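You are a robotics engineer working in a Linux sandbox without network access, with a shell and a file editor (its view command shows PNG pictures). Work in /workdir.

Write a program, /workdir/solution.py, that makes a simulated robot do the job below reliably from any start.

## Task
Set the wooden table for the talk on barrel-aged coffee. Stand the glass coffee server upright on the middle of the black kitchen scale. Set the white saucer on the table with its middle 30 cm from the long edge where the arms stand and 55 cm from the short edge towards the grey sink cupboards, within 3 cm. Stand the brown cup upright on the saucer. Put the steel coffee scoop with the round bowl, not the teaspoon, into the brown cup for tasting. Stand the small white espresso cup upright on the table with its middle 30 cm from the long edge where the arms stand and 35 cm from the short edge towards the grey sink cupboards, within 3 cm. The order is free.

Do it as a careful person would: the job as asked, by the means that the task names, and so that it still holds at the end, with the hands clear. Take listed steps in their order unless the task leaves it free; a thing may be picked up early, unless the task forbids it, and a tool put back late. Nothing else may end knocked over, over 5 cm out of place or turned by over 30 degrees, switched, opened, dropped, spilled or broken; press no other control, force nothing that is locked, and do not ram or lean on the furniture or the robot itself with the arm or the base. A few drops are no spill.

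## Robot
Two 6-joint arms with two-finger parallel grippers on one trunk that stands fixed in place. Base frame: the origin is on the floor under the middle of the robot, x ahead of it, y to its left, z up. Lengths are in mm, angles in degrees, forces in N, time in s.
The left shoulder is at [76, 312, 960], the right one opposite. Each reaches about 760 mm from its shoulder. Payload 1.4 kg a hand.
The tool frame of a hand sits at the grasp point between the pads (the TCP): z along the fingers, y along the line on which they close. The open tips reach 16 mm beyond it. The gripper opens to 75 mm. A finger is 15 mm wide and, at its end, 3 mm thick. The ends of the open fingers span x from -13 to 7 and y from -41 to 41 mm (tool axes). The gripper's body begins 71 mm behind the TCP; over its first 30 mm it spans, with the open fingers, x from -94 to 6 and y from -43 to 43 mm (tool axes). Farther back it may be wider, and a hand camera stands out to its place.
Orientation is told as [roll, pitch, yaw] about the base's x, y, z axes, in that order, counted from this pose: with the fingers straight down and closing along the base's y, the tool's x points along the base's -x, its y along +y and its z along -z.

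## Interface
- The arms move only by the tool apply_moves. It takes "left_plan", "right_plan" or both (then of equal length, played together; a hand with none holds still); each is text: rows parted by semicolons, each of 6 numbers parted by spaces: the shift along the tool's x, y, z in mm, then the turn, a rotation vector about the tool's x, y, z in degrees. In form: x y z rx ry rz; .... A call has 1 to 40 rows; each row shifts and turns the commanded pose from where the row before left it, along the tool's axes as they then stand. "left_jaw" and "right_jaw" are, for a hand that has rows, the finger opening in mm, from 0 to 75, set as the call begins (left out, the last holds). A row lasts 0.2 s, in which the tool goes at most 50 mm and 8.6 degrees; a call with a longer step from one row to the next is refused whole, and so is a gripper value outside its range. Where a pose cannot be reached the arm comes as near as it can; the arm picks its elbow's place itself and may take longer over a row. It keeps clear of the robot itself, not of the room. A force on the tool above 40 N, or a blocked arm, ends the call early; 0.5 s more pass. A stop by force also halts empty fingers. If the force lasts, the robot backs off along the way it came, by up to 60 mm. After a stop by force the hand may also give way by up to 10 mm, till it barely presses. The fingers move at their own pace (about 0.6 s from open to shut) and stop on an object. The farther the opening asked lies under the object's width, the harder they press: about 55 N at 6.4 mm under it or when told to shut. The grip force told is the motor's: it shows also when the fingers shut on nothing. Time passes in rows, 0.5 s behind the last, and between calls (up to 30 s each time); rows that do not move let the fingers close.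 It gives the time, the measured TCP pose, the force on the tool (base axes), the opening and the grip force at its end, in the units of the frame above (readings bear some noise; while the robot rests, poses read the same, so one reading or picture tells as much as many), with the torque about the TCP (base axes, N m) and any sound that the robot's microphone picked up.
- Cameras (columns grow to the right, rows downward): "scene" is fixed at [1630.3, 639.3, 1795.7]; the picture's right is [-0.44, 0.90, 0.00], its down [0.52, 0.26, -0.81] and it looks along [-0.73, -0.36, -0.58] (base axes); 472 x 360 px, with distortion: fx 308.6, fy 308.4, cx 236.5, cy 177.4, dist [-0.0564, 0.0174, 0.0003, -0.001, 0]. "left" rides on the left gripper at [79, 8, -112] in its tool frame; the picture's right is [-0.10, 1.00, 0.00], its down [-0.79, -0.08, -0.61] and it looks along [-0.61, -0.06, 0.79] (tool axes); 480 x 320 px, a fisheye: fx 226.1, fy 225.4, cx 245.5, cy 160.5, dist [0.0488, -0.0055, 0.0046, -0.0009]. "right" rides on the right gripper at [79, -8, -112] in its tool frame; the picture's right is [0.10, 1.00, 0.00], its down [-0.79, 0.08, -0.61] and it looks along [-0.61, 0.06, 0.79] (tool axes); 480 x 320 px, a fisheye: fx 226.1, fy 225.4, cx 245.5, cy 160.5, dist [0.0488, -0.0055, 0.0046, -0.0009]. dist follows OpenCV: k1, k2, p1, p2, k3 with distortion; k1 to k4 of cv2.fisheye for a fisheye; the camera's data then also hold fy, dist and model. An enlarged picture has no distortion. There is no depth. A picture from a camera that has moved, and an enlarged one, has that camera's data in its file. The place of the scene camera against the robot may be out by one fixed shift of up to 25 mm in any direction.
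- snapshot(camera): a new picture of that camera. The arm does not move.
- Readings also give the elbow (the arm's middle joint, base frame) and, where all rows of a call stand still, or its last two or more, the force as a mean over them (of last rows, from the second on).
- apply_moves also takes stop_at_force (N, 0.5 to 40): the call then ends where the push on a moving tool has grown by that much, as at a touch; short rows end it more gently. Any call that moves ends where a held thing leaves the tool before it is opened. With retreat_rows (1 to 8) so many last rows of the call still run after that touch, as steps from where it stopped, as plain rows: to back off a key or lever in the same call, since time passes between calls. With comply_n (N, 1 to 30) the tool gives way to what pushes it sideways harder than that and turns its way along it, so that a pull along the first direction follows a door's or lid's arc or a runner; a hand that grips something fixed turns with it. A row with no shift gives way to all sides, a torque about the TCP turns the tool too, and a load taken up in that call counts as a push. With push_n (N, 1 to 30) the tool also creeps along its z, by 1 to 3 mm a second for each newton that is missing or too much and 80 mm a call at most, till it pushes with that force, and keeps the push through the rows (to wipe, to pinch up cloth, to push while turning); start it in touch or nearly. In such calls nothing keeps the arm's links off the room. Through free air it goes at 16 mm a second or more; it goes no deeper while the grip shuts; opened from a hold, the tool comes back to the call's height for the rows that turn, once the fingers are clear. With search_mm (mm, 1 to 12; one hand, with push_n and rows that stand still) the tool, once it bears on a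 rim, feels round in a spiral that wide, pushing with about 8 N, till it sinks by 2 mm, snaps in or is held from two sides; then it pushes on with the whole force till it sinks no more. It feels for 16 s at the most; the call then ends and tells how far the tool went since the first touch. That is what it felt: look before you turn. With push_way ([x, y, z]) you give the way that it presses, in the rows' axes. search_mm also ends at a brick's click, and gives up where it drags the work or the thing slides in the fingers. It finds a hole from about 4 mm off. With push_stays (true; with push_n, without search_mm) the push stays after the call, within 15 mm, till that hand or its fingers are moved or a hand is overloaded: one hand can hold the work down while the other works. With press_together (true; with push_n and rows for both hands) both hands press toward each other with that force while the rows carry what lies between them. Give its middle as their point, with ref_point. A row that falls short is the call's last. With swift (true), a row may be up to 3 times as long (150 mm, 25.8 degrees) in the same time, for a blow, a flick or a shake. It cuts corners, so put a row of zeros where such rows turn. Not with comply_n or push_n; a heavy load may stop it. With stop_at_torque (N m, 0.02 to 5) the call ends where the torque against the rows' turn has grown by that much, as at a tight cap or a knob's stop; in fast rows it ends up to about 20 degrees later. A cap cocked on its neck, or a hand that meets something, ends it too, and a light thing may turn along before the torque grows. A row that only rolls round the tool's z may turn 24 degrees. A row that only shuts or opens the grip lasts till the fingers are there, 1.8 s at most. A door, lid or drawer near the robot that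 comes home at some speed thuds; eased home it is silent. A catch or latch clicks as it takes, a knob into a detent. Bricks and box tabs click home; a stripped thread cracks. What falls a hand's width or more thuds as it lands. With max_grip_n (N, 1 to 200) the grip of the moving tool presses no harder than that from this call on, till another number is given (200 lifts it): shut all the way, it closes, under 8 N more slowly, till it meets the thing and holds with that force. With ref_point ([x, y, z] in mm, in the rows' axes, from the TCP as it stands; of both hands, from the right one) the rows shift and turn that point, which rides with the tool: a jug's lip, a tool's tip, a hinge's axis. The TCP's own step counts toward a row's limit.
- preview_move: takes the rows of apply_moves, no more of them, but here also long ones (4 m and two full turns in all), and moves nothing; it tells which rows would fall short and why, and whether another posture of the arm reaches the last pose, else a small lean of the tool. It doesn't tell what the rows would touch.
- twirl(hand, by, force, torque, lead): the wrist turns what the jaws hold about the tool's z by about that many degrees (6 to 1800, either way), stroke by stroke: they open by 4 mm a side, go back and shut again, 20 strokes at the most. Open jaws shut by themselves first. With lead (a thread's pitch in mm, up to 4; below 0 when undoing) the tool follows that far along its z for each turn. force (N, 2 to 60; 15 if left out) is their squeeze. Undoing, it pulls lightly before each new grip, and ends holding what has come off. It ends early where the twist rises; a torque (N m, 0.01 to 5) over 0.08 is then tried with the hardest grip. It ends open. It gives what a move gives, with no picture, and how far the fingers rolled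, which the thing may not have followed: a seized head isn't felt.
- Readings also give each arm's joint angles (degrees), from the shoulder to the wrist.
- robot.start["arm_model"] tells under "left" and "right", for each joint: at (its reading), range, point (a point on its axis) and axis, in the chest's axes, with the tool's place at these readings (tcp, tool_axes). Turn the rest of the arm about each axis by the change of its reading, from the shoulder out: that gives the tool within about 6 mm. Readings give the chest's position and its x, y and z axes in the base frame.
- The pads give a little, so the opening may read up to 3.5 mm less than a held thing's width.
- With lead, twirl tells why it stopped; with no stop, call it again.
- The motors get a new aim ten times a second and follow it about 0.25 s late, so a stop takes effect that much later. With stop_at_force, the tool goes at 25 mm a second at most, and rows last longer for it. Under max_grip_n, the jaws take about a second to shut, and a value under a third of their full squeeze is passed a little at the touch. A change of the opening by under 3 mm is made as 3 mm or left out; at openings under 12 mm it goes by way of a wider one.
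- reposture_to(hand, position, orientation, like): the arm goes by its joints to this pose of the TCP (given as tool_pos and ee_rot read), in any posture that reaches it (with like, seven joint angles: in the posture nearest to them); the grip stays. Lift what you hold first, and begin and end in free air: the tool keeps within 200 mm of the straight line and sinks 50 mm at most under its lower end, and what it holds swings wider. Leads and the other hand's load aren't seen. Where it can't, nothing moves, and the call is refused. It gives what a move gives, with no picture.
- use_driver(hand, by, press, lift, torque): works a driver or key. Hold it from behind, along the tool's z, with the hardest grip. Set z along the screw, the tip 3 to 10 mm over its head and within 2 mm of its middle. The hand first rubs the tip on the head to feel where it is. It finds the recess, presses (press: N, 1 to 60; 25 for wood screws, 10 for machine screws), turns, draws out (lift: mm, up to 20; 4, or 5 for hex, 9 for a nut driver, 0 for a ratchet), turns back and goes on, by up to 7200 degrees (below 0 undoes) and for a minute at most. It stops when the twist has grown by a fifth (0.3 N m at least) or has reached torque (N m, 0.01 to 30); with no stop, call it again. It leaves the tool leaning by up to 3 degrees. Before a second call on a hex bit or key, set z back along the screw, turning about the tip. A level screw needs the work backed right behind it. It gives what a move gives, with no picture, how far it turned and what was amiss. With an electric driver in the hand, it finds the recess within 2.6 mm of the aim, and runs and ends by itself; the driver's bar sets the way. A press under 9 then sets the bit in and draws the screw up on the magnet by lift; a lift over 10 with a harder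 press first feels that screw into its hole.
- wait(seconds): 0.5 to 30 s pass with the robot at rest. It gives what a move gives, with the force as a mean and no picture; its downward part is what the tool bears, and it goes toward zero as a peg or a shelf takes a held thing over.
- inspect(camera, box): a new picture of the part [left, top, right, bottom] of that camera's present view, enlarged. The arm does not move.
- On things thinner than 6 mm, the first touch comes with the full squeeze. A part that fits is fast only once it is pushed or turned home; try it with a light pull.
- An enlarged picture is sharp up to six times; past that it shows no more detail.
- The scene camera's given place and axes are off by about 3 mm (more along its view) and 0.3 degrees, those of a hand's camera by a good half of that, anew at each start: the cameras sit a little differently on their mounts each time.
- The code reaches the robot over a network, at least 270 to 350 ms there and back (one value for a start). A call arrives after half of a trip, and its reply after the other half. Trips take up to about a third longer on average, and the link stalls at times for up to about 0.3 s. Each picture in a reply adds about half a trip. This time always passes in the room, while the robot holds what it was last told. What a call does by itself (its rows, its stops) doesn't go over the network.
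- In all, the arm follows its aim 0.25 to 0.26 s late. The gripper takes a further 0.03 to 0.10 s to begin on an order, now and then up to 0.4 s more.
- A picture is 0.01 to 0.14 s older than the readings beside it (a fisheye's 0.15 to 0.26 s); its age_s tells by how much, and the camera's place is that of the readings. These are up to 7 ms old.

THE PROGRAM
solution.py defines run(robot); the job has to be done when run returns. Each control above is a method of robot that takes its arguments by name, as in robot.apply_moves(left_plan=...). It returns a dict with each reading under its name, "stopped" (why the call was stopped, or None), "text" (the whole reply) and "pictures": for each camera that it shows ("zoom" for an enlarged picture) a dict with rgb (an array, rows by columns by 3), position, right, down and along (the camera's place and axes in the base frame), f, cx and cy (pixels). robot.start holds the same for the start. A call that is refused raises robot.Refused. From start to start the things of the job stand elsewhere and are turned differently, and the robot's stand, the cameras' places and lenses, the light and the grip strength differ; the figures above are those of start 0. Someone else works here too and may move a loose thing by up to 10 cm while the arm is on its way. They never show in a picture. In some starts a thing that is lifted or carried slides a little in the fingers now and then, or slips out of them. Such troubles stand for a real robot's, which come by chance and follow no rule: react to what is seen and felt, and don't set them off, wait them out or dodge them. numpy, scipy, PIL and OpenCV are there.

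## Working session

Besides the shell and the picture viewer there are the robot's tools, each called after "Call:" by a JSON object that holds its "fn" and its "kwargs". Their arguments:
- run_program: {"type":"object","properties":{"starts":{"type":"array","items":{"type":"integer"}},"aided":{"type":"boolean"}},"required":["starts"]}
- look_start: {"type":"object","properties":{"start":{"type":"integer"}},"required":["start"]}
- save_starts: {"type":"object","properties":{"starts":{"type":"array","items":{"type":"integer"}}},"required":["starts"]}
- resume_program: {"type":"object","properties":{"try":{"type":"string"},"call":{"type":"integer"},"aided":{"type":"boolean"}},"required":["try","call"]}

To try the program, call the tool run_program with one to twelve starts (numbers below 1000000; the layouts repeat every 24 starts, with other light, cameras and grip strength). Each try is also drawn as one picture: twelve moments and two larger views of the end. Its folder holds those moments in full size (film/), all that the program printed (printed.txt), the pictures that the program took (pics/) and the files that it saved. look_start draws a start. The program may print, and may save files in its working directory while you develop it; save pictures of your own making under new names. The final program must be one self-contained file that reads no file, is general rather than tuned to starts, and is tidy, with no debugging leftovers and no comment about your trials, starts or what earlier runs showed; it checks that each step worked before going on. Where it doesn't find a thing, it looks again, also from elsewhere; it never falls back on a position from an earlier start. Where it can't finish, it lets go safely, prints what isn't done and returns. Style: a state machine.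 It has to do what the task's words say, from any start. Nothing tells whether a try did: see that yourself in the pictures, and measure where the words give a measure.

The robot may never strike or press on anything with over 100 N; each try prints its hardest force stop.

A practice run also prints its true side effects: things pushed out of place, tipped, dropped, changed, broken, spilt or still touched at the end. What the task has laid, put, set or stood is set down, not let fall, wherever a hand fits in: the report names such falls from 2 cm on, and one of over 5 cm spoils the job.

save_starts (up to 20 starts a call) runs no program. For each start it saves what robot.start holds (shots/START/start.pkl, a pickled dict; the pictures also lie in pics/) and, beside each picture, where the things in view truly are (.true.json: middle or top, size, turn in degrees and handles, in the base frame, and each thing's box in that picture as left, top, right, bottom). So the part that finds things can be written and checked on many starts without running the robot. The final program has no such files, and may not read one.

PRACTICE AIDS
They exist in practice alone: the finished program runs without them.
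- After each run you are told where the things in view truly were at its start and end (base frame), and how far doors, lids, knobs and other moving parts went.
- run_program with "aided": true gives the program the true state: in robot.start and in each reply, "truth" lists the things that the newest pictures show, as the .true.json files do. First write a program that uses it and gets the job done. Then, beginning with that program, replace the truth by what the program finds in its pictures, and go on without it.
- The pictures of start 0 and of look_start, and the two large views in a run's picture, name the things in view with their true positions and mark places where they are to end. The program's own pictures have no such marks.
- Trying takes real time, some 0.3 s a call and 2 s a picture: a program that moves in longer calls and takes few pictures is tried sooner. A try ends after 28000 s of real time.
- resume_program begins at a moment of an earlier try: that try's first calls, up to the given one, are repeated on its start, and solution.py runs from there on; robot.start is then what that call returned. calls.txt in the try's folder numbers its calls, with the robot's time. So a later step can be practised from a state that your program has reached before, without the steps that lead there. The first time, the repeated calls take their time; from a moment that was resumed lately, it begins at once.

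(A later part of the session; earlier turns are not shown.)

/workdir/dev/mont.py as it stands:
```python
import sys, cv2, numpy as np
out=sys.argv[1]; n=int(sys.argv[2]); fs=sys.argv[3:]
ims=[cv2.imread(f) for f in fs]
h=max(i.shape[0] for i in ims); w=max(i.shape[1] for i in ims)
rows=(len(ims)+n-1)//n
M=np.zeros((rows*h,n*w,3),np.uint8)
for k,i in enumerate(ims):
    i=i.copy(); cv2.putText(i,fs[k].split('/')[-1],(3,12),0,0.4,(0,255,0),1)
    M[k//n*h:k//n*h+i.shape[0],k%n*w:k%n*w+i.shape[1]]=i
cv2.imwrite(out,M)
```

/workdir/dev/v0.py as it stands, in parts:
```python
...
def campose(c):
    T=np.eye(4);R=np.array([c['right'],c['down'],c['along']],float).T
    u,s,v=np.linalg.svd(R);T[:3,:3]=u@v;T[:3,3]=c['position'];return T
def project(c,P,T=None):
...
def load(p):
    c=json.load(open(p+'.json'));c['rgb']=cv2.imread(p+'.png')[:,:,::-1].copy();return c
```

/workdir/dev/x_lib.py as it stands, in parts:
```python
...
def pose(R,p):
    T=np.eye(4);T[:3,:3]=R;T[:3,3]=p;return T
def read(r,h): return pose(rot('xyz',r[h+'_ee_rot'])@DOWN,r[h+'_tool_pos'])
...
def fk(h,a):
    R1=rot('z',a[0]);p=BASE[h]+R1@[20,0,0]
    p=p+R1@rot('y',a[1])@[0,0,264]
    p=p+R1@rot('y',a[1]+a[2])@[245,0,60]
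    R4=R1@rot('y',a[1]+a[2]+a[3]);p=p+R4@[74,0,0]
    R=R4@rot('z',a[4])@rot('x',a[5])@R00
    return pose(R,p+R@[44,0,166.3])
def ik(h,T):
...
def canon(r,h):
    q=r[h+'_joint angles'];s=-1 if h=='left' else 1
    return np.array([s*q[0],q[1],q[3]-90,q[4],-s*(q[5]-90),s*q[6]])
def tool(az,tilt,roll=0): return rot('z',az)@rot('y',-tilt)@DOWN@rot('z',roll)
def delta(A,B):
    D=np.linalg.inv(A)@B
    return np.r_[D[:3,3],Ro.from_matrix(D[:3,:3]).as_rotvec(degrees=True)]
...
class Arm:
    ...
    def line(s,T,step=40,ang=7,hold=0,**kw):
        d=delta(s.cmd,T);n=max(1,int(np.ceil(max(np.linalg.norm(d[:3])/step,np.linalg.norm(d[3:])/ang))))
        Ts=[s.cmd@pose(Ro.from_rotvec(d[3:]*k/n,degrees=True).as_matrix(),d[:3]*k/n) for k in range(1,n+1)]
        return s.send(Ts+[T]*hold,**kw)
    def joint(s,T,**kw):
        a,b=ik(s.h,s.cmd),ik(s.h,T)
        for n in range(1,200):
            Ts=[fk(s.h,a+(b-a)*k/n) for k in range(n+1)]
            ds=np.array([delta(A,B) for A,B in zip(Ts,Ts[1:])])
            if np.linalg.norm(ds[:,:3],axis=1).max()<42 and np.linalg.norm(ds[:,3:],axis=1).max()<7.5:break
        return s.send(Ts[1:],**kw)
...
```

View /workdir/dev/m.png

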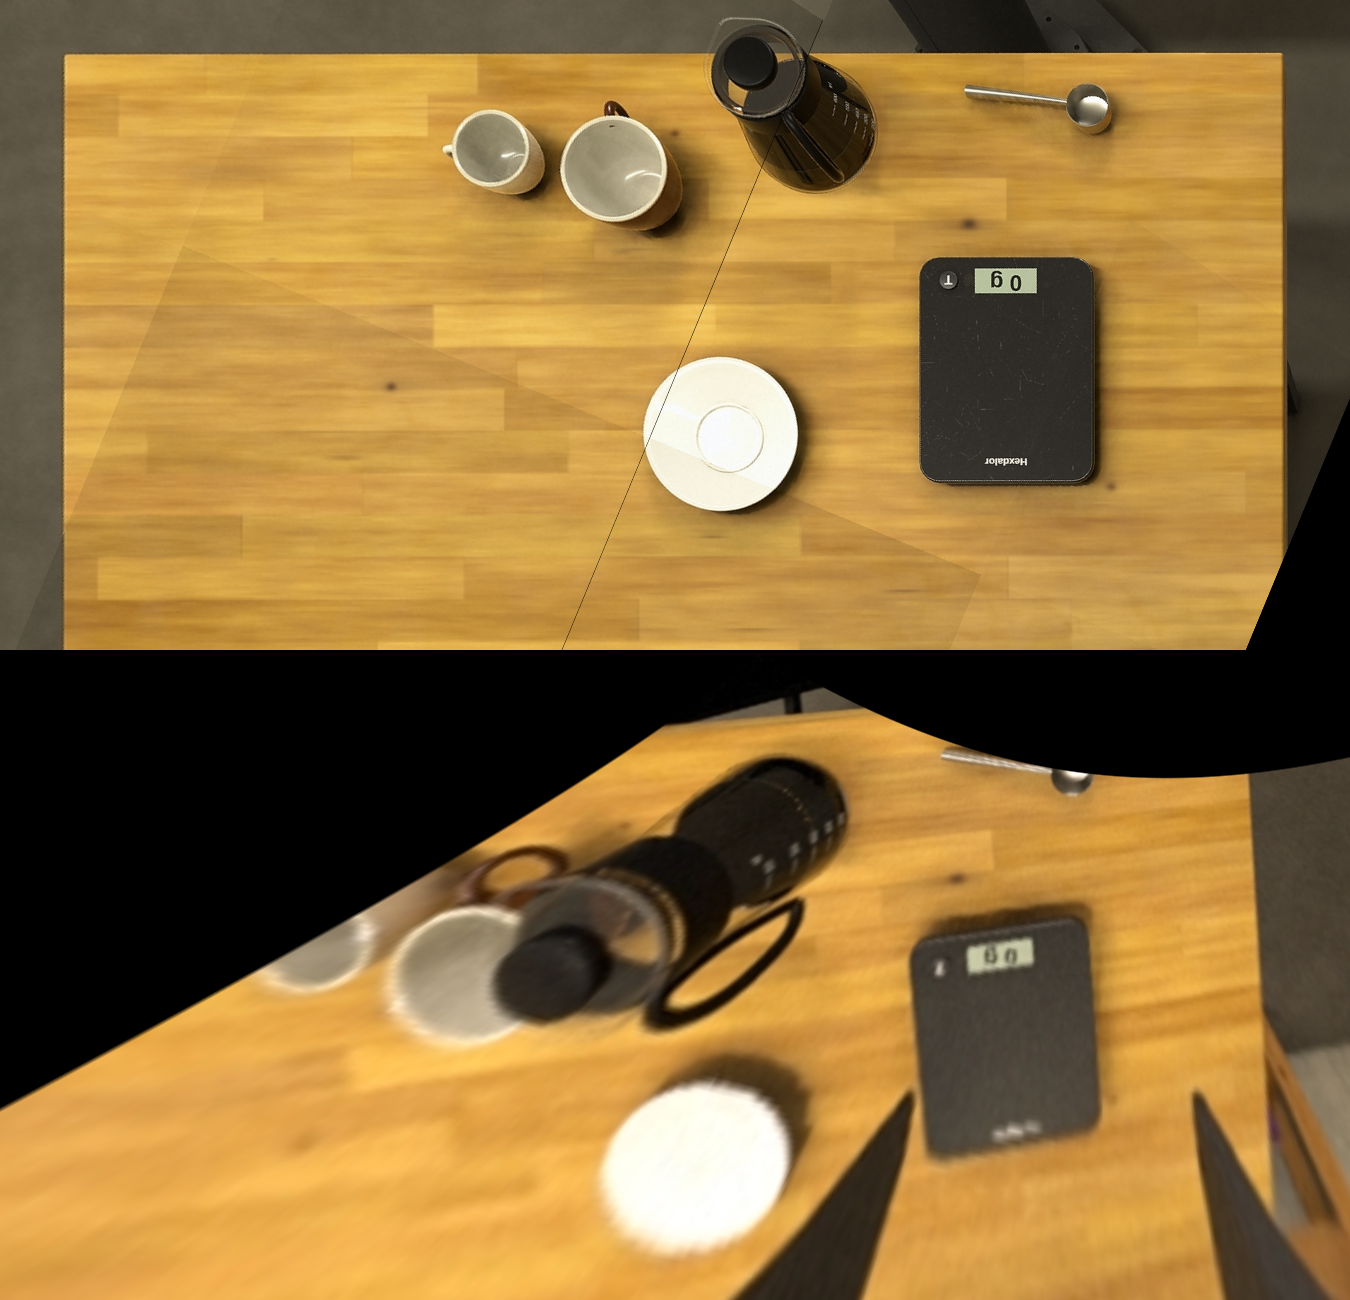

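```bash
cd /workdir; cat > dev/t2.py <<'E'
import sys;sys.path.insert(0,'dev')
from v0 import *
import glob,time,itertools
from x_lib import read,canon,fk,delta,rot,pose
d='runs/004_start14/'
LOG=pickle.load(open(d+'log.pkl','rb'))
def wood(rgb):
    f=cv2.GaussianBlur(rgb.astype(np.float32),(0,0),1)+1
    r,g,b=f[...,0],f[...,1],f[...,2]
    return ((b<0.62*r)&(g>0.55*r)&(g<0.95*r)&(r>60))
X0,X1,Y0,Y1,RES=300,1300,-800,800,2.
X,Y=np.meshgrid(np.arange(X0,X1,RES),np.arange(Y0,Y1,RES),indexing='ij');G=np.stack([X,Y,X*0+900],-1)
def lum(rgb): return np.log(rgb[...,1].astype(np.float32)*0.7+rgb[...,0]*0.3+5).astype(np.float32)
def blur(a,s): return cv2.GaussianBlur(a,(0,0),s,borderType=cv2.BORDER_CONSTANT)
def band(v,m,s1,s2):
    m=m.astype(np.float32)
    return (blur(v*m,s1)/(blur(m,s1)+1e-4)-blur(v*m,s2)/(blur(m,s2)+1e-4))*m
def warp(c,T,P,v,m):
    uv=project(c,P,T).astype(np.float32)
    return cv2.remap(v,uv[...,0],uv[...,1],cv2.INTER_LINEAR),cv2.remap(m.astype(np.float32),uv[...,0],uv[...,1],cv2.INTER_LINEAR)>0.99
S=np.zeros(X.shape,np.float32);N=S.copy()
for r in LOG:
    if 'zoom' in r['pictures']:
        c=r['pictures']['zoom'];T=campose(c);T[2,3]-=16
        m=cv2.erode(wood(c['rgb']).astype(np.uint8),np.ones((7,7)))
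        v,m=warp(c,T,G,blur(lum(c['rgb']),.8)/blur(np.ones(m.shape,np.float32),.8),m)
        S+=band(v,m,.3,12);N+=m
MAP=S/np.maximum(N,1);MM=N>0
cv2.imwrite('dev/m.png',np.clip(128+MAP*1000,0,255)*MM)
def moved(T,x):
    T=T.copy();T[:3,:3]=Ro.from_rotvec(x[3:],degrees=True).as_matrix()@T[:3,:3];T[:3,3]+=x[:3];return T
def align(c):
    T0=campose(c);v0=lum(c['rgb']);m0=cv2.erode(wood(c['rgb']).astype(np.uint8),np.ones((5,5)))
    h=T0[2,3]-900;rad=np.clip(2.2*h,250,450)
    i0,i1=[int(np.clip((T0[0,3]+s*rad-X0)/RES,0,X.shape[0])) for s in(-1,1)]
    j0,j1=[int(np.clip((T0[1,3]+s*rad-Y0)/RES,0,X.shape[1])) for s in(-1,1)]
    P=G[i0:i1,j0:j1];near=np.hypot(P[...,0]-T0[0,3],P[...,1]-T0[1,3])<rad
    mv,mm=MAP[i0:i1,j0:j1],MM[i0:i1,j0:j1]
    ref=band(mv,mm,2,10)[::2,::2];ref=np.clip(ref,-.06,.06);K=12
    refp=np.pad(ref,K);cands=[]
    for w in itertools.product((-5,-2.5,0,2.5,5),repeat=3):
        x=np.r_[0,0,0,w];v,m=warp(c,moved(T0,x),P[::2,::2],v0,m0);m&=near[::2,::2]
        b=np.clip(band(v,m,1,5),-.06,.06)
        sc=cv2.matchTemplate(refp,b,cv2.TM_CCORR)/np.sqrt((b*b).sum()*(cv2.matchTemplate(refp**2,m.astype(np.float32),cv2.TM_CCORR)+1e-2))
        i,j=np.unravel_index(sc.argmax(),sc.shape);x[:2]=(i-K)*2*RES,(j-K)*2*RES
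        cands.append((sc.max(),x))
    cands.sort(key=lambda t:-t[0]);res=[]
    for s0,x in cands[:3]:
        T=moved(T0,x)
        for s1,s2,n in((3,12,6),(1.2,8,10)):
            for it in range(n):
                v,m=warp(c,T,P,v0,m0);m&=near&mm
                a=band(v,m,s1,s2);b=band(mv,m,s1,s2)
                k=cv2.erode(m.astype(np.uint8),np.ones((5,5)))>0
                g=np.sqrt((b[k]**2).mean()/(a[k]**2).mean());a=a*g
                gx,gy=np.gradient((a+b)/2,RES);gx,gy=gx[k],gy[k]
                D=P[k]-T[:3,3];gz=-(gx*D[:,0]+gy*D[:,1])/D[:,2];Gd=np.stack([gx,gy,gz],1)
                J=np.hstack([Gd,np.cross(D,Gd)*np.pi/180]);e=(a-b)[k]
                sg=1.48*np.median(abs(e));w=1/(1+(e/(2*sg))**2)/sg**2/(4*np.pi*s1*s1*2)
                H=J.T@(J*w[:,None]);dx=np.linalg.solve(H+np.eye(6)*1e-2,J.T@(w*e))
                T=moved(T,dx*1.3)
        cc=(a[k]*b[k]*w).sum()/np.sqrt((a[k]**2*w).sum()*(b[k]**2*w).sum())
        res.append((cc,s0,T,np.sqrt(np.diag(np.linalg.inv(H))),k.sum()))
    return res
for n,r in enumerate(LOG):
    for h in('left','right'):
        if h in r['pictures']:
            c=r['pictures'][h];t=time.time();Tt=read(LOG[n-1],h);T0=campose(c)
            try:res=align(c)
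            except Exception as e: print(e);continue
            print(h,Tt[:3,3],canon(LOG[n-1],h),round(time.time()-t,1))
            for cc,s0,T,sd,k in res:
                E=T@np.linalg.inv(T0);TT=E@Tt
                print('   %.2f %.2f'%(cc,s0),TT[:3,3]-Tt[:3,3],Ro.from_matrix(E[:3,:3]).as_rotvec(degrees=True),sd,k)
E
python3 dev/t2.py
```

```text
left [ 329.1  329.4 1115.4] [ 7.4 -9.8 -6.6 77.6 -3.6  6.4] 0.9
   0.96 0.51 [7.9 6.9 4.2] [ 4.4 -1.2 -3.9] [0.5 1.4 1.2 0.1 0.1 0.1] 17925
   0.96 0.49 [7.9 6.9 4.2] [ 4.4 -1.2 -3.9] [0.5 1.4 1.2 0.1 0.1 0.1] 17925
   0.96 0.48 [7.9 7.  4.2] [ 4.4 -1.2 -3.9] [0.5 1.4 1.2 0.1 0.1 0.1] 17925
left [ 449.9  330.2 1120.1] [  5.1  17.2 -36.7  79.5  -2.8   4.7] 1.1
   0.96 0.63 [ 6.7 10.8  3.1] [ 3.9 -1.6 -4.2] [0.3 0.8 0.7 0.1 0.1 0.1] 22590
   0.96 0.62 [ 6.7 10.8  3.1] [ 3.9 -1.6 -4.2] [0.3 0.8 0.7 0.1 0.1 0.1] 22590
   0.96 0.50 [ 6.7 10.8  3.1] [ 3.9 -1.6 -4.2] [0.3 0.8 0.7 0.1 0.1 0.1] 22590
left [ 548.   254.2 1104.6] [ -4.5  22.  -31.5  54.3  -3.5   4. ] 1.2
   0.96 0.75 [7.3 8.5 4.2] [ 4.8 -2.1 -2.8] [0.6 1.4 0.9 0.1 0.1 0.1] 13377
   0.96 0.69 [7.3 8.5 4.3] [ 4.8 -2.1 -2.8] [0.6 1.4 0.9 0.1 0.1 0.1] 13380
   0.96 0.52 [7.2 8.6 4.3] [ 4.8 -2.1 -2.8] [0.6 1.4 0.9 0.1 0.1 0.1] 13371
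left [ 647.8  154.1 1081.5] [-12.7  44.3 -55.3  45.8  -5.5   4. ] 1.1
   0.94 0.63 [6.6 9.9 8. ] [ 5.  -2.4 -1.8] [1.  1.4 1.2 0.2 0.1 0.2] 10588
   0.94 0.55 [6.5 9.8 7.9] [ 5.  -2.4 -1.8] [1.  1.3 1.1 0.2 0.1 0.2] 10584
   0.94 0.54 [6.5 9.8 7.9] [ 5.  -2.4 -1.8] [1.  1.3 1.1 0.2 0.1 0.2] 10585
left [ 651.5  150.9 1072. ] [-17.7  34.1 -29.6  31.3  -1.9  80.7] 1.7
   0.96 0.70 [5.5 4.3 8.6] [ 4.4 -2.9 -2.1] [0.4 0.5 0.5 0.1 0.1 0. ] 19817
   0.96 0.68 [5.5 4.3 8.6] [ 4.4 -2.9 -2.1] [0.4 0.5 0.5 0.1 0.1 0. ] 19816
   0.96 0.67 [5.5 4.3 8.6] [ 4.4 -2.9 -2.1] [0.4 0.5 0.5 0.1 0.1 0. ] 19817
left [ 553.9  248.4 1096.6] [  1.4  16.6 -16.7  46.1  -7.8 -71.5] 1.3
   0.91 0.53 [2.3 7.9 0.2] [ 4.8 -1.7 -3.2] [0.4 0.7 0.9 0.1 0.1 0.1] 19151
   0.91 0.51 [2.3 7.9 0.2] [ 4.8 -1.7 -3.2] [0.4 0.7 0.9 0.1 0.1 0.1] 19149
   0.91 0.46 [2.3 7.9 0.2] [ 4.8 -1.7 -3.2] [0.4 0.7 0.9 0.1 0.1 0.1] 19151
left [ 450.   326.4 1118.6] [  4.6  17.1 -36.1  79.2  -2.8   3.9] 1.1
   0.96 0.61 [6.8 8.4 4.5] [ 3.9 -1.4 -4.3] [0.3 0.7 0.7 0.1 0.1 0.1] 22879
   0.96 0.60 [6.8 8.4 4.5] [ 3.9 -1.4 -4.3] [0.3 0.7 0.7 0.1 0.1 0.1] 22879
   0.96 0.50 [6.8 8.4 4.5] [ 3.9 -1.4 -4.3] [0.3 0.7 0.7 0.1 0.1 0.1] 22879
left [ 234.7  403.7 1110.6] [ 31.3 -16.8  -2.4  87.6  -1.9   4.7] 0.6
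   0.94 0.57 [ 0.6  4.8 15.7] [ 4.1  1.4 -4. ] [1.1 3.9 2.3 0.3 0.2 0.4] 10318
   0.94 0.55 [ 0.6  4.9 15.6] [ 4.   1.4 -4.1] [1.1 3.9 2.3 0.3 0.2 0.4] 10326
   0.94 0.50 [ 0.6  4.9 15.7] [ 4.   1.4 -4.1] [1.1 3.9 2.3 0.3 0.2 0.4] 10321
right [ 329.9 -329.3 1115.4] [-7.2 -9.5 -6.9 77.7  3.2 -6.2] 0.8
   0.97 0.38 [10.2  7.9  1.2] [-3.  -1.8 -0.6] [0.3 1.1 0.6 0.1 0.1 0.1] 17556
   0.97 0.38 [10.2  7.9  1.2] [-3.  -1.8 -0.6] [0.3 1.1 0.6 0.1 0.1 0.1] 17558
   0.97 0.37 [10.2  7.9  1.3] [-3.  -1.8 -0.6] [0.3 1.1 0.6 0.1 0.1 0.1] 17565
right [ 448.8 -330.1 1119.9] [ -5.1  16.8 -36.   79.2   2.7  -4.5] 1.1
   0.95 0.68 [10.6  9.5  1.1] [-2.8 -1.9 -0.9] [0.3 0.8 0.5 0.1 0.1 0.1] 32368
   0.95 0.64 [10.6  9.5  1.2] [-2.8 -1.9 -0.9] [0.3 0.8 0.5 0.1 0.1 0.1] 32378
   0.95 0.60 [10.7  9.5  1.1] [-2.8 -1.9 -0.9] [0.3 0.8 0.5 0.1 0.1 0.1] 32361
right [ 551.  -251.9 1105.2] [  4.8  22.9 -33.   54.8   3.5  -3.7] 1.2
   0.95 0.61 [ 9.2 11.2  3.8] [-2.  -2.1 -1.5] [0.4 1.  0.6 0.1 0.1 0.1] 23232
   0.95 0.61 [ 9.2 11.2  3.8] [-2.  -2.1 -1.5] [0.4 1.  0.6 0.1 0.1 0.1] 23236
   0.95 0.55 [ 9.  11.   4.2] [-2.  -2.  -1.5] [0.4 1.  0.6 0.1 0.1 0.1] 23221
right [ 646.1 -150.7 1082.9] [ 13.1  46.  -59.2  48.6   5.1  -3.7] 1.1
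   0.95 0.60 [ 8.2 13.5  3. ] [-1.3 -2.2 -1.8] [0.8 1.4 0.8 0.1 0.1 0.2] 11855
   0.95 0.56 [ 8.2 13.5  3. ] [-1.3 -2.2 -1.8] [0.8 1.4 0.8 0.1 0.1 0.2] 11855
   0.95 0.53 [ 8.2 13.5  3. ] [-1.3 -2.2 -1.7] [0.8 1.4 0.8 0.1 0.1 0.2] 11857
right [ 651.6 -150.1 1072.5] [ 17.7  34.2 -29.9  31.5   2.  -80.6] 1.6
   0.82 0.55 [ 4.8 16.7  1.8] [-1.4 -2.2 -1.5] [0.7 1.3 1.2 0.2 0.1 0.1] 17059
   0.82 0.53 [ 4.8 16.9  1.9] [-1.4 -2.2 -1.5] [0.7 1.2 1.2 0.2 0.1 0.1] 17031
   0.82 0.48 [ 4.8 16.7  1.8] [-1.4 -2.2 -1.5] [0.7 1.3 1.2 0.2 0.1 0.1] 17048
right [ 554.  -248.1 1097.9] [ -1.5  16.3 -16.4  45.5   8.1  71.3] 1.3
   0.96 0.77 [ 9.9 10.7  0.8] [-2.5 -1.8 -1.3] [0.3 0.4 0.4 0.1 0.1 0. ] 34063
   0.96 0.76 [ 9.9 10.7  0.8] [-2.5 -1.8 -1.3] [0.3 0.4 0.4 0.1 0.1 0. ] 34063
   0.96 0.75 [ 9.9 10.7  0.8] [-2.5 -1.8 -1.3] [0.3 0.4 0.4 0.1 0.1 0. ] 34063
right [ 449.3 -326.1 1118.5] [ -4.6  16.8 -35.8  79.1   2.8  -3.7] 1.1
   0.94 0.52 [10.7 11.4  1.6] [-2.8 -1.9 -0.6] [0.4 1.  0.6 0.1 0.1 0.1] 24799
   0.94 0.51 [10.7 11.4  1.7] [-2.8 -1.8 -0.6] [0.3 0.9 0.6 0.1 0.1 0.1] 24815
   0.94 0.46 [10.7 11.3  1.3] [-2.8 -1.9 -0.6] [0.4 1.  0.6 0.1 0.1 0.1] 24801
right [ 222.7 -401.2 1105. ] [-32.4 -19.4   0.6  87.4   1.8  -4.6] 0.6
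   0.97 0.38 [7.3 4.6 0.7] [-3.6 -0.4 -0.3] [0.8 2.6 1.4 0.2 0.2 0.2] 12006
   0.97 0.36 [7.3 4.5 0.7] [-3.5 -0.4 -0.3] [0.8 2.6 1.4 0.2 0.2 0.2] 12004
   0.97 0.35 [7.3 4.6 0.7] [-3.6 -0.4 -0.3] [0.8 2.6 1.4 0.2 0.2 0.2] 12006[ WARN:0@0.603] global loadsave.cpp:1063 imwrite_ Unsupported depth image for selected encoder is fallbacked to CV_8U.
```

View /workdir/dev/m.png

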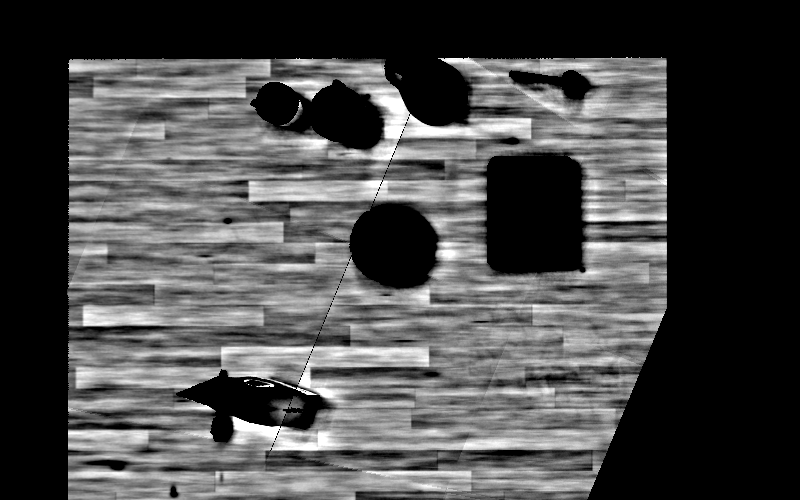

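```bash
cd /workdir; cat > dev/x2.py <<'E'
def zoomat(robot,h,c,P,rad):
    uv=project(c,np.array(P,float));d=np.linalg.norm(np.array(P)-c['position']);w=max(40,226*rad/d+22)
    b=[int(max(0,uv[0]-w)),int(max(0,uv[1]-w/1.5)),int(min(480,uv[0]+w)),int(min(320,uv[1]+w/1.5))]
    print(b)
    try: LOG.append(robot.inspect(camera=h,box=b))
    except Exception as e: print(e)
def camat(h,p,az,tl):
    R=tool(az,tl);return pose(R,np.array(p)-R@[79,8 if h=='left' else -8,-112])
def run(robot):
    L=Arm(robot,'left');R=Arm(robot,'right')
    for a in (L,R):
        T=a.cmd.copy();T[2,3]=1020;a.line(T)
    O=dict(server=([490,75,965],110),saucer=([783,-17,910],90),scoop=([455,288,912],90),cup=([531,-97,930],75),esp=([516,-232,922],55))
    for a,p,az,tl,names in [(L,[330,330,1010],-10,65,[]),(L,[330,330,925],-10,72,['server','saucer','scoop']),(L,[350,290,985],-25,70,['server']),(R,[330,-350,1010],0,65,[]),(R,[330,-350,925],0,72,['esp','cup']),(R,[330,-350,1010],0,65,[]),(R,[330,-150,1060],15,65,[]),(R,[330,-150,975],15,75,['esp','cup','server'])]:
        a.joint(camat(a.h,p,az,tl))
        if names:
            r=robot.snapshot(camera=a.h);LOG.append(r)
            for n in names: zoomat(robot,a.h,r['pictures'][a.h],*O[n])
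    L.joint(pose(tool(0,45,0),[560,330,1050]))
    for jaw,ro in((75,0),(10,0),(0,90)):
        L.joint(pose(tool(0,45,ro),[560,330,1050]),jaw=jaw)
        LOG.append(robot.snapshot(camera='left'))
        c=robot.start['pictures']['scene'];uv=project(c,np.array([490,330,1090.]))
        LOG.append(robot.inspect(camera='scene',box=[int(uv[0]-55),int(uv[1]-42),int(uv[0]+55),int(uv[1]+42)]))
    pickle.dump(LOG,open('log.pkl','wb'))
E
cat dev/x_lib.py dev/v0.py dev/x2.py > solution.py; python3 -c "
from solution import *
for h,p,az,tl in [('left',[330,330,1010],-10,65),('left',[330,330,925],-10,72),('left',[350,290,985],-25,70),('right',[330,-350,925],0,72),('right',[330,-150,975],15,75)]:
    T=camat(h,p,az,tl);print(T[:3,3],ik(h,T))
"
```

```text
[ 461.5  298.7 1034.3] [  4.6 -13.9  36.7   2.9 -13.2   6.3]
[457.6 299.4 965.5] [  5.5  -9.8  56.7 -28.2 -14.7   4.9]
[ 466.5  226.9 1020.9] [ -2.8 -11.3  41.8  -9.  -20.8   8. ]
[ 460.9 -342.   965.5] [ -9.3  -8.9  56.1 -28.9   8.8  -2.9]
[ 452.2 -109.  1022.3] [ 31.6  -7.5  43.1 -20.  -16.    4.4]
```

Call:
{"fn": "run_program", "kwargs": {"starts": [14]}}

```text
start 14: the program ran to its end; ended at 35 s after 33 calls; force stops 0; side effects: none; picture: runs/005_start14/film.png
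truly, at the start (base frame, mm): coffee server middle [493.0, 76.0, 960.0], turned -147.0 degrees; kitchen scale pan top [738.0, 259.0, 918.0], turned -90.0 degrees; saucer middle [783.0, -17.0, 910.0], turned 96.0 degrees; tasting table top [900.0, -75.0, 900.0], turned -90.0 degrees; coffee cup middle [531.0, -97.0, 929.0], turned 10.0 degrees; espresso cup middle [516.0, -232.0, 922.0], turned 86.0 degrees; coffee scoop middle [455.0, 288.0, 912.0], turned -101.0 degrees; server lid middle [484.0, 70.0, 1017.0], turned -147.0 degrees; kitchen scale middle [720.0, 259.0, 909.0], turned -90.0 degrees
truly, at the end (base frame, mm): coffee server middle [493.0, 76.0, 960.0], turned -147.0 degrees; kitchen scale pan top [738.0, 259.0, 918.0], turned -90.0 degrees; saucer middle [783.0, -17.0, 910.0], turned 96.0 degrees; tasting table top [900.0, -75.0, 900.0], turned -90.0 degrees; coffee cup middle [531.0, -97.0, 929.0], turned 10.0 degrees; espresso cup middle [516.0, -232.0, 922.0], turned 86.0 degrees; coffee scoop middle [455.0, 288.0, 912.0], turned -101.0 degrees; server lid middle [484.0, 70.0, 1017.0], turned -147.0 degrees; kitchen scale middle [720.0, 259.0, 909.0], turned -90.0 degrees
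truly, parts that move: kitchen scale tare button slides from 0 (shut) to 2 (open) mm: -0 at the start, -0 to -0 on the way, -0 at the end
, 0.0, -3.8] M [0.0, -0.05, -0.01] gap 75.0 0.0 None []
right t 3.1 cmd [ 305.6 -298.5 1020. ] err [-0.7  0.9 -3.8] [ 0.   0.5 -0.1] qerr [ 0.1  0.1  0.8 -0.5  0.   0. ] F [-2.4, -0.5, -2.9] M [-0.03, -0.07, 0.04] gap 75.0 0.2 None []
left t 5.9 cmd [ 461.5  298.7 1034.3] err [ 1.8 -1.  -1.6] [ 0.   0.5 -0.5] qerr [-0.2  0.7 -0.5  0.3  0.3 -0.5] F [5.5, -0.5, 3.5] M [-0.02, 0.15, 0.1] gap 75.0 0.1 None []
left t 7.1 cmd [457.6 299.4 965.5] err [ 3.  -2.   4.6] [-0.1 -0.3  0.2] qerr [-0.7  0.  -0.9  0.5  0.8 -0.1] F [-0.5, -0.5, 2.6] M [0.03, 0.12, 0.06] gap 75.0 0.0 None []
[0, 76, 168, 216]
[81, 49, 197, 127]
[36, 0, 396, 173]
left t 10.6 cmd [ 466.5  226.9 1020.9] err [-0.3  2.  -6.2] [-0.4  0.7 -0.6] qerr [ 0.2  0.5  0.5 -0.2  0.3 -0.3] F [-2.7, -0.9, -1.2] M [0.04, 0.02, 0.06] gap 75.0 0.0 None []
[3, 15, 241, 173]
right t 14.4 cmd [ 464.9 -342.  1034.3] err [ 0.4 -0.1 -1. ] [-0.   0.4  0.2] qerr [-0.   0.3 -0.3  0.4  0.1  0.1] F [5.2, -1.3, 3.3] M [0.01, 0.09, 0.05] gap 75.0 0.0 None []
right t 15.7 cmd [ 460.9 -342.   965.5] err [1.2 0.9 4. ] [ 0.2 -0.2 -0.4] qerr [ 0.4 -0.4 -0.5  0.6 -0.4 -0.3] F [0.8, 0.4, 2.7] M [-0.02, 0.15, 0.0] gap 75.0 0.0 None []
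[292, 40, 450, 145]
[375, 71, 480, 171]
right t 18.4 cmd [ 464.9 -342.  1034.3] err [ 0.6  2.3 -7. ] [-0.2  0.6  0.3] qerr [ 0.4  0.7  0.7 -0.7 -0.1  0.4] F [-1.3, -1.3, -3.2] M [0.02, -0.13, 0.02] gap 75.0 0.1 None []
right t 20.6 cmd [ 458.2 -107.4 1084.3] err [-0.9 -1.   1. ] [-0.1 -0.2 -0. ] qerr [-0.  -0.4  0.3 -0.1  0.1 -0.1] F [0.7, 0.1, 1.0] M [0.0, 0.05, -0.04] gap 75.0 0.1 None []
right t 21.9 cmd [ 452.2 -109.  1022.3] err [ 0.6  2.6 -1.8] [-0.   0.7  0.2] qerr [ 0.2  0.7 -0.8  0.9 -0.2  0.5] F [4.4, 2.2, -0.5] M [0.01, 0.15, 0.05] gap 75.0 0.1 None []
[0, 0, 157, 58]
[138, 0, 342, 89]
[289, 14, 480, 164]
left t 25.6 cmd [ 560.  330. 1050.] err [-1.3 -1.2 -1.2] [ 0.6 -0.2  0.5] qerr [ 0.1 -0.6  1.3 -0.9 -0.6  0.5] F [-9.3, 0.2, -5.8] M [0.01, -0.09, -0.1] gap 75.0 0.1 None []
left t 26.7 cmd [ 560.  330. 1050.] err [-1.3 -0.9 -0.9] [ 0.5 -0.3  0.4] qerr [ 0.1 -0.6  1.2 -0.8 -0.7  0.5] F [-6.3, -0.4, -2.7] M [0.01, -0.05, -0.02] gap 75.0 0.0 None []
left t 29.1 cmd [ 560.  330. 1050.] err [-0.3 -0.7 -0.4] [ 0.6 -0.4  0.5] qerr [ 0.1 -0.5  1.  -0.9 -0.7  0.5] F [-0.3, -1.0, 1.4] M [-0.02, 0.05, -0.06] gap 9.0 0.0 None []
left t 33.5 cmd [ 560.  330. 1050.] err [ 0.9  1.3 -4.8] [ 0.8 -0.1 -0.6] qerr [ 0.2  0.8 -0.5  0.5 -0.3 -0.4] F [7.6, -0.1, 3.1] M [-0.03, 0.14, 0.02] gap 0.0 41.4 None []
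```

```bash
cd /workdir; d=$(ls -d runs/* | tail -1); ls $d/pics/*.png | xargs -n1 basename | tr '\n' ' '; python3 dev/mont.py dev/m.png 3 $(ls $d/pics/*zoom.png)
```

```text
000_left.png 000_right.png 000_scene.png 006_left.png 007_zoom.png 008_zoom.png 009_zoom.png 011_left.png 013_zoom.png 016_right.png 018_zoom.png 019_zoom.png 024_right.png 025_zoom.png 026_zoom.png 027_zoom.png 030_left.png 032_zoom.png 034_left.png 035_zoom.png 038_left.png 039_zoom.png 
```

View /workdir/dev/m.png

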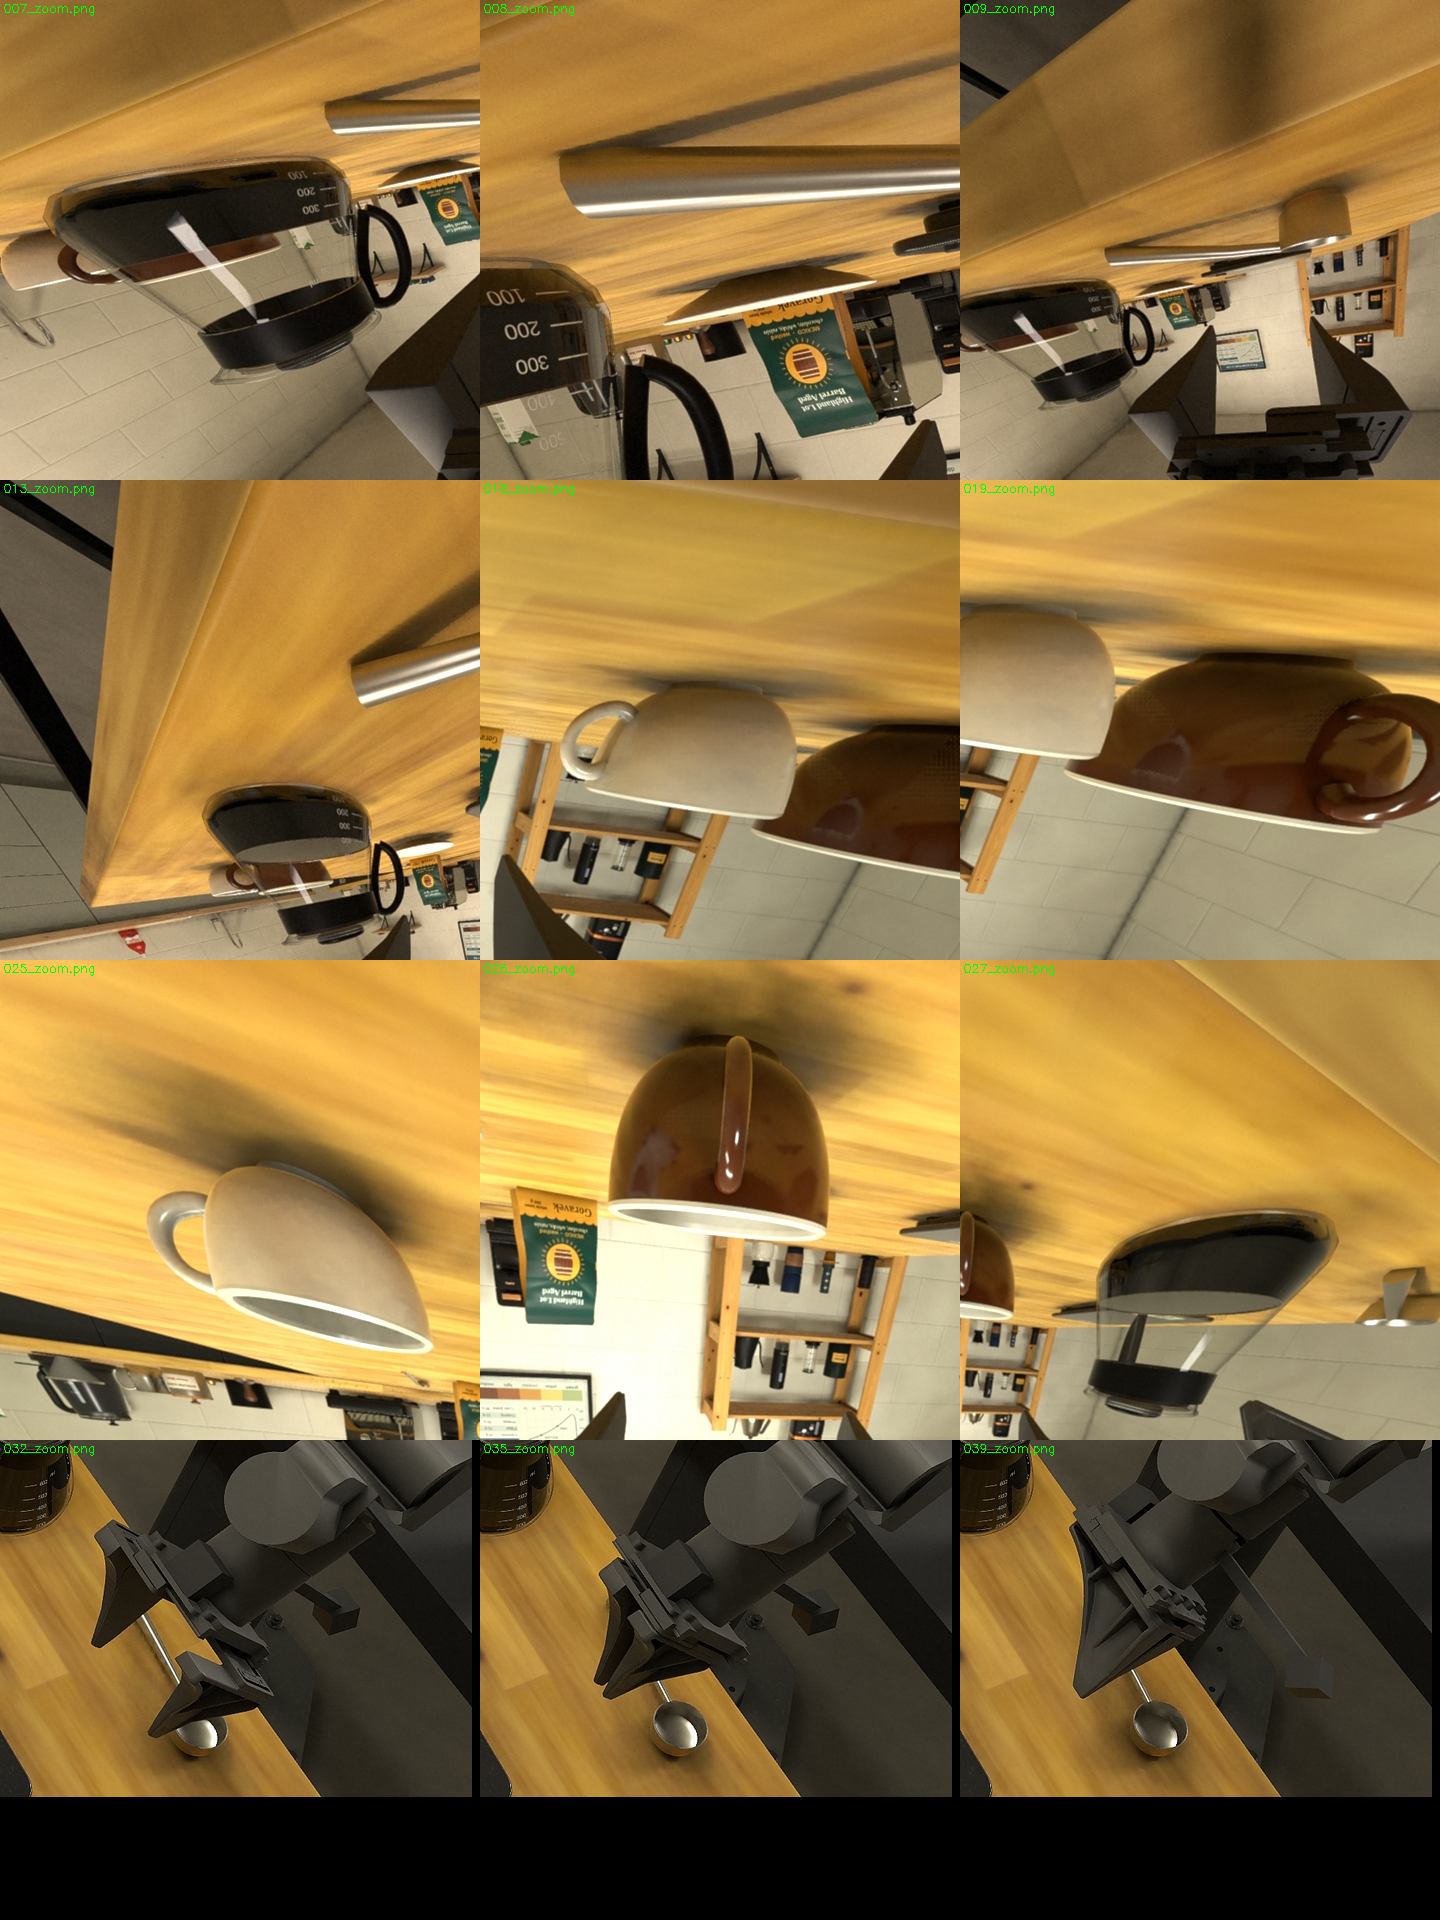

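```bash
cd /workdir; sed -i 's/^for n,r in enumerate(LOG):/if __name__=="__main__":\n for n,r in enumerate(LOG):/' dev/t2.py; cat > dev/t3.py <<'E'
from t2 import *
from scipy.optimize import least_squares
data={'left':[],'right':[]}
for n,r in enumerate(LOG):
    for h in('left','right'):
        if h in r['pictures']:
            c=r['pictures'][h];Tt=read(LOG[n-1],h);T0=campose(c)
            cc,s0,T,sd,k=align(c)[0]
            data[h].append((canon(LOG[n-1],h),Tt,T@np.linalg.inv(T0)@Tt))
def model(h,p,a,Tt):
    T=fk(h,a+p[:6])@np.linalg.inv(fk(h,a))@Tt;T[:3,3]+=p[6:9];return T
par={}
for h in data:
    def res(p): return np.r_[np.concatenate([delta(model(h,p,a,Tt),T)*[1,1,1,4,4,4] for a,Tt,T in data[h]]),p[:6]*.3]
    p=least_squares(res,np.zeros(9)).x;par[h]=p;print(h,p);print(res(p)[:-6].reshape(-1,6)/[1,1,1,4,4,4])
L5=pickle.load(open('runs/005_start14/log.pkl','rb'))
Z=[]
for r in L5:
    if 'left_tool_pos' in r: last=r
    for k,c in r['pictures'].items():
        T0=campose(c)
        for h in par:
            Tt=read(last,h)
            if np.linalg.norm(Tt[:3,3]-T0[:3,3])<150:
                Z.append((k,h,c,model(h,par[h],canon(last,h),Tt)@np.linalg.inv(Tt)@T0));break
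        else: T0[2,3]-=16;Z.append((k,'scene',c,T0,model('left',par['left'],canon(last,'left'),read(last,'left'))))
pickle.dump(Z,open('dev/Z.pkl','wb'))
for i,z in enumerate(Z): print(i,z[0],z[1],z[3][:3,3])
E
python3 dev/t3.py 2>/dev/null
```

```text
left [ 1.2  1.3 -0.  -2.4  0.7  6.4 -6.4 -7.6 10.1]
[[ 0.2  0.1  4.2 -0.5 -0.2  0.1]
 [ 0.9  1.9  2.3  0.2 -0.5  0.1]
 [ 0.9 -0.1  1.1  0.  -0.3 -0.1]
 [-1.8  0.5 -3.6  0.2  0.4 -0.2]
 [-0.1 -2.  -1.5 -0.  -0.5 -0.3]
 [-0.8  1.9  1.1  0.   0.4  0.1]
 [-0.2 -0.3  1.1  0.2 -0.3  0.3]
 [-2.1 -4.2 -7.5 -1.1  0.5  0. ]]
right [ 0.5  0.4  0.4 -2.8 -2.9 -0.3 -0.6 15.5  1.6]
[[ 0.1 -0.3  0.2  0.1 -0.2 -0.1]
 [-0.3 -0.3 -0.2  0.1 -0.2  0.1]
 [-0.6 -1.3 -1.5  0.1  0.1  0.1]
 [ 0.3 -1.1 -1.1 -0.   0.1  0.1]
 [-1.6  3.   1.4 -0.3 -0.  -0.2]
 [-1.3  0.2 -0.   0.1 -0.1 -0.2]
 [-0.5  1.5 -0.7 -0.1 -0.1 -0.1]
 [-0.7  1.6  0.4  0.  -0.3 -0. ]]
0 left left [334.7 339.8 938.9]
1 zoom left [334.7 339.8 938.8]
2 zoom left [334.6 339.8 938.8]
3 zoom left [334.6 339.8 938.8]
4 left left [355.4 300.3 989.8]
5 zoom left [355.5 300.5 989.8]
6 right right [ 335.8 -335.3  931.8]
7 zoom right [ 335.8 -335.3  931.8]
8 zoom right [ 335.7 -335.3  931.8]
9 right right [ 333.9 -129.6  977.8]
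10 zoom right [ 333.9 -129.6  977.8]
11 zoom right [ 333.9 -129.6  977.8]
12 zoom right [ 333.9 -129.6  977.7]
13 left left [ 427.6  352.9 1076.2]
14 zoom scene [1098.2  659.  2055.4]
15 left left [ 428.5  353.5 1076.4]
16 zoom scene [1098.2  659.  2055.4]
17 left left [ 495.8  410.4 1145.6]
18 zoom scene [1098.2  659.  2055.4]
```

```bash
cd /workdir; cat > dev/t4.py <<'E'
import sys;sys.path.insert(0,'dev')
from v0 import *
Z=pickle.load(open('dev/Z.pkl','rb'))
def plane(c,T,o,u,v,ur,vr,s=4):
    U,V=np.meshgrid(np.arange(ur[0],ur[1],1/s),np.arange(vr[1],vr[0],-1/s))
    P=np.array(o)+U[...,None]*np.array(u)+V[...,None]*np.array(v)
    uv=project(c,P,T).astype(np.float32);im=cv2.remap(c['rgb'],uv[...,0],uv[...,1],cv2.INTER_LINEAR)
    im=(255*(im/255.)**.7).astype(np.uint8)
    for a in range(-200,200,10):
        if ur[0]<a<ur[1]:
            for b in range(-200,200,10):
                if vr[0]<b<vr[1]: cv2.circle(im,(int((a-ur[0])*s),int((vr[1]-b)*s)),1,(0,255,255) if a and b else (255,0,0),-1)
            if a%20==0:cv2.putText(im,str(a),(int((a-ur[0])*s)-8,im.shape[0]-3),0,.35,(0,0,255),1)
        if vr[0]<a<vr[1] and a%20==0: cv2.putText(im,str(a),(0,int((vr[1]-a)*s)+3),0,.35,(0,0,255),1)
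    return im
def side(i,xy,az,ur,vr,s=4):
    c,T=Z[i][2:4]
    if az is None: d=np.array(xy)-T[:2,3];az=np.degrees(np.arctan2(d[1],d[0]))+90
    return plane(c,T,[*xy,900],[np.cos(np.radians(az)),np.sin(np.radians(az)),0],[0,0,1],ur,vr,s)
o=np.array([6,7])
ims=[side(1,o+[484,70],33,(-75,105),(-10,135),3.8),side(5,o+[484,70],33,(-75,105),(-10,135),3.8),side(2,o+[783,-17],None,(-90,90),(-10,30),3.8),side(3,o+[455,288],79,(-90,90),(-10,35),3.8),side(7,o+[516.7,-222],-94,(-45,65),(-10,60)),side(11,o+[544,-95],None,(-60,60),(-10,70))]
i=18;ims.append(plane(Z[i][2],Z[i][3],Z[i][4][:3,3],Z[i][4][:3,0],-Z[i][4][:3,2],(-110,110),(-25,130),3))
M=np.zeros((1220,1400,3),np.uint8)
for im,(y,x) in zip(ims,[(0,0),(0,700),(560,0),(720,0),(900,0),(560,700),(750,740)]):
    if (y,x)==(560,700): y,x=895,440;im=cv2.resize(im,None,fx=.62,fy=.62)
    if (y,x)==(750,740): y=560
    M[y:y+im.shape[0],x:x+im.shape[1]]=im
cv2.imwrite('dev/m.png',M[:,:,::-1])
E
python3 dev/t4.py
```

```text
(no output)
```

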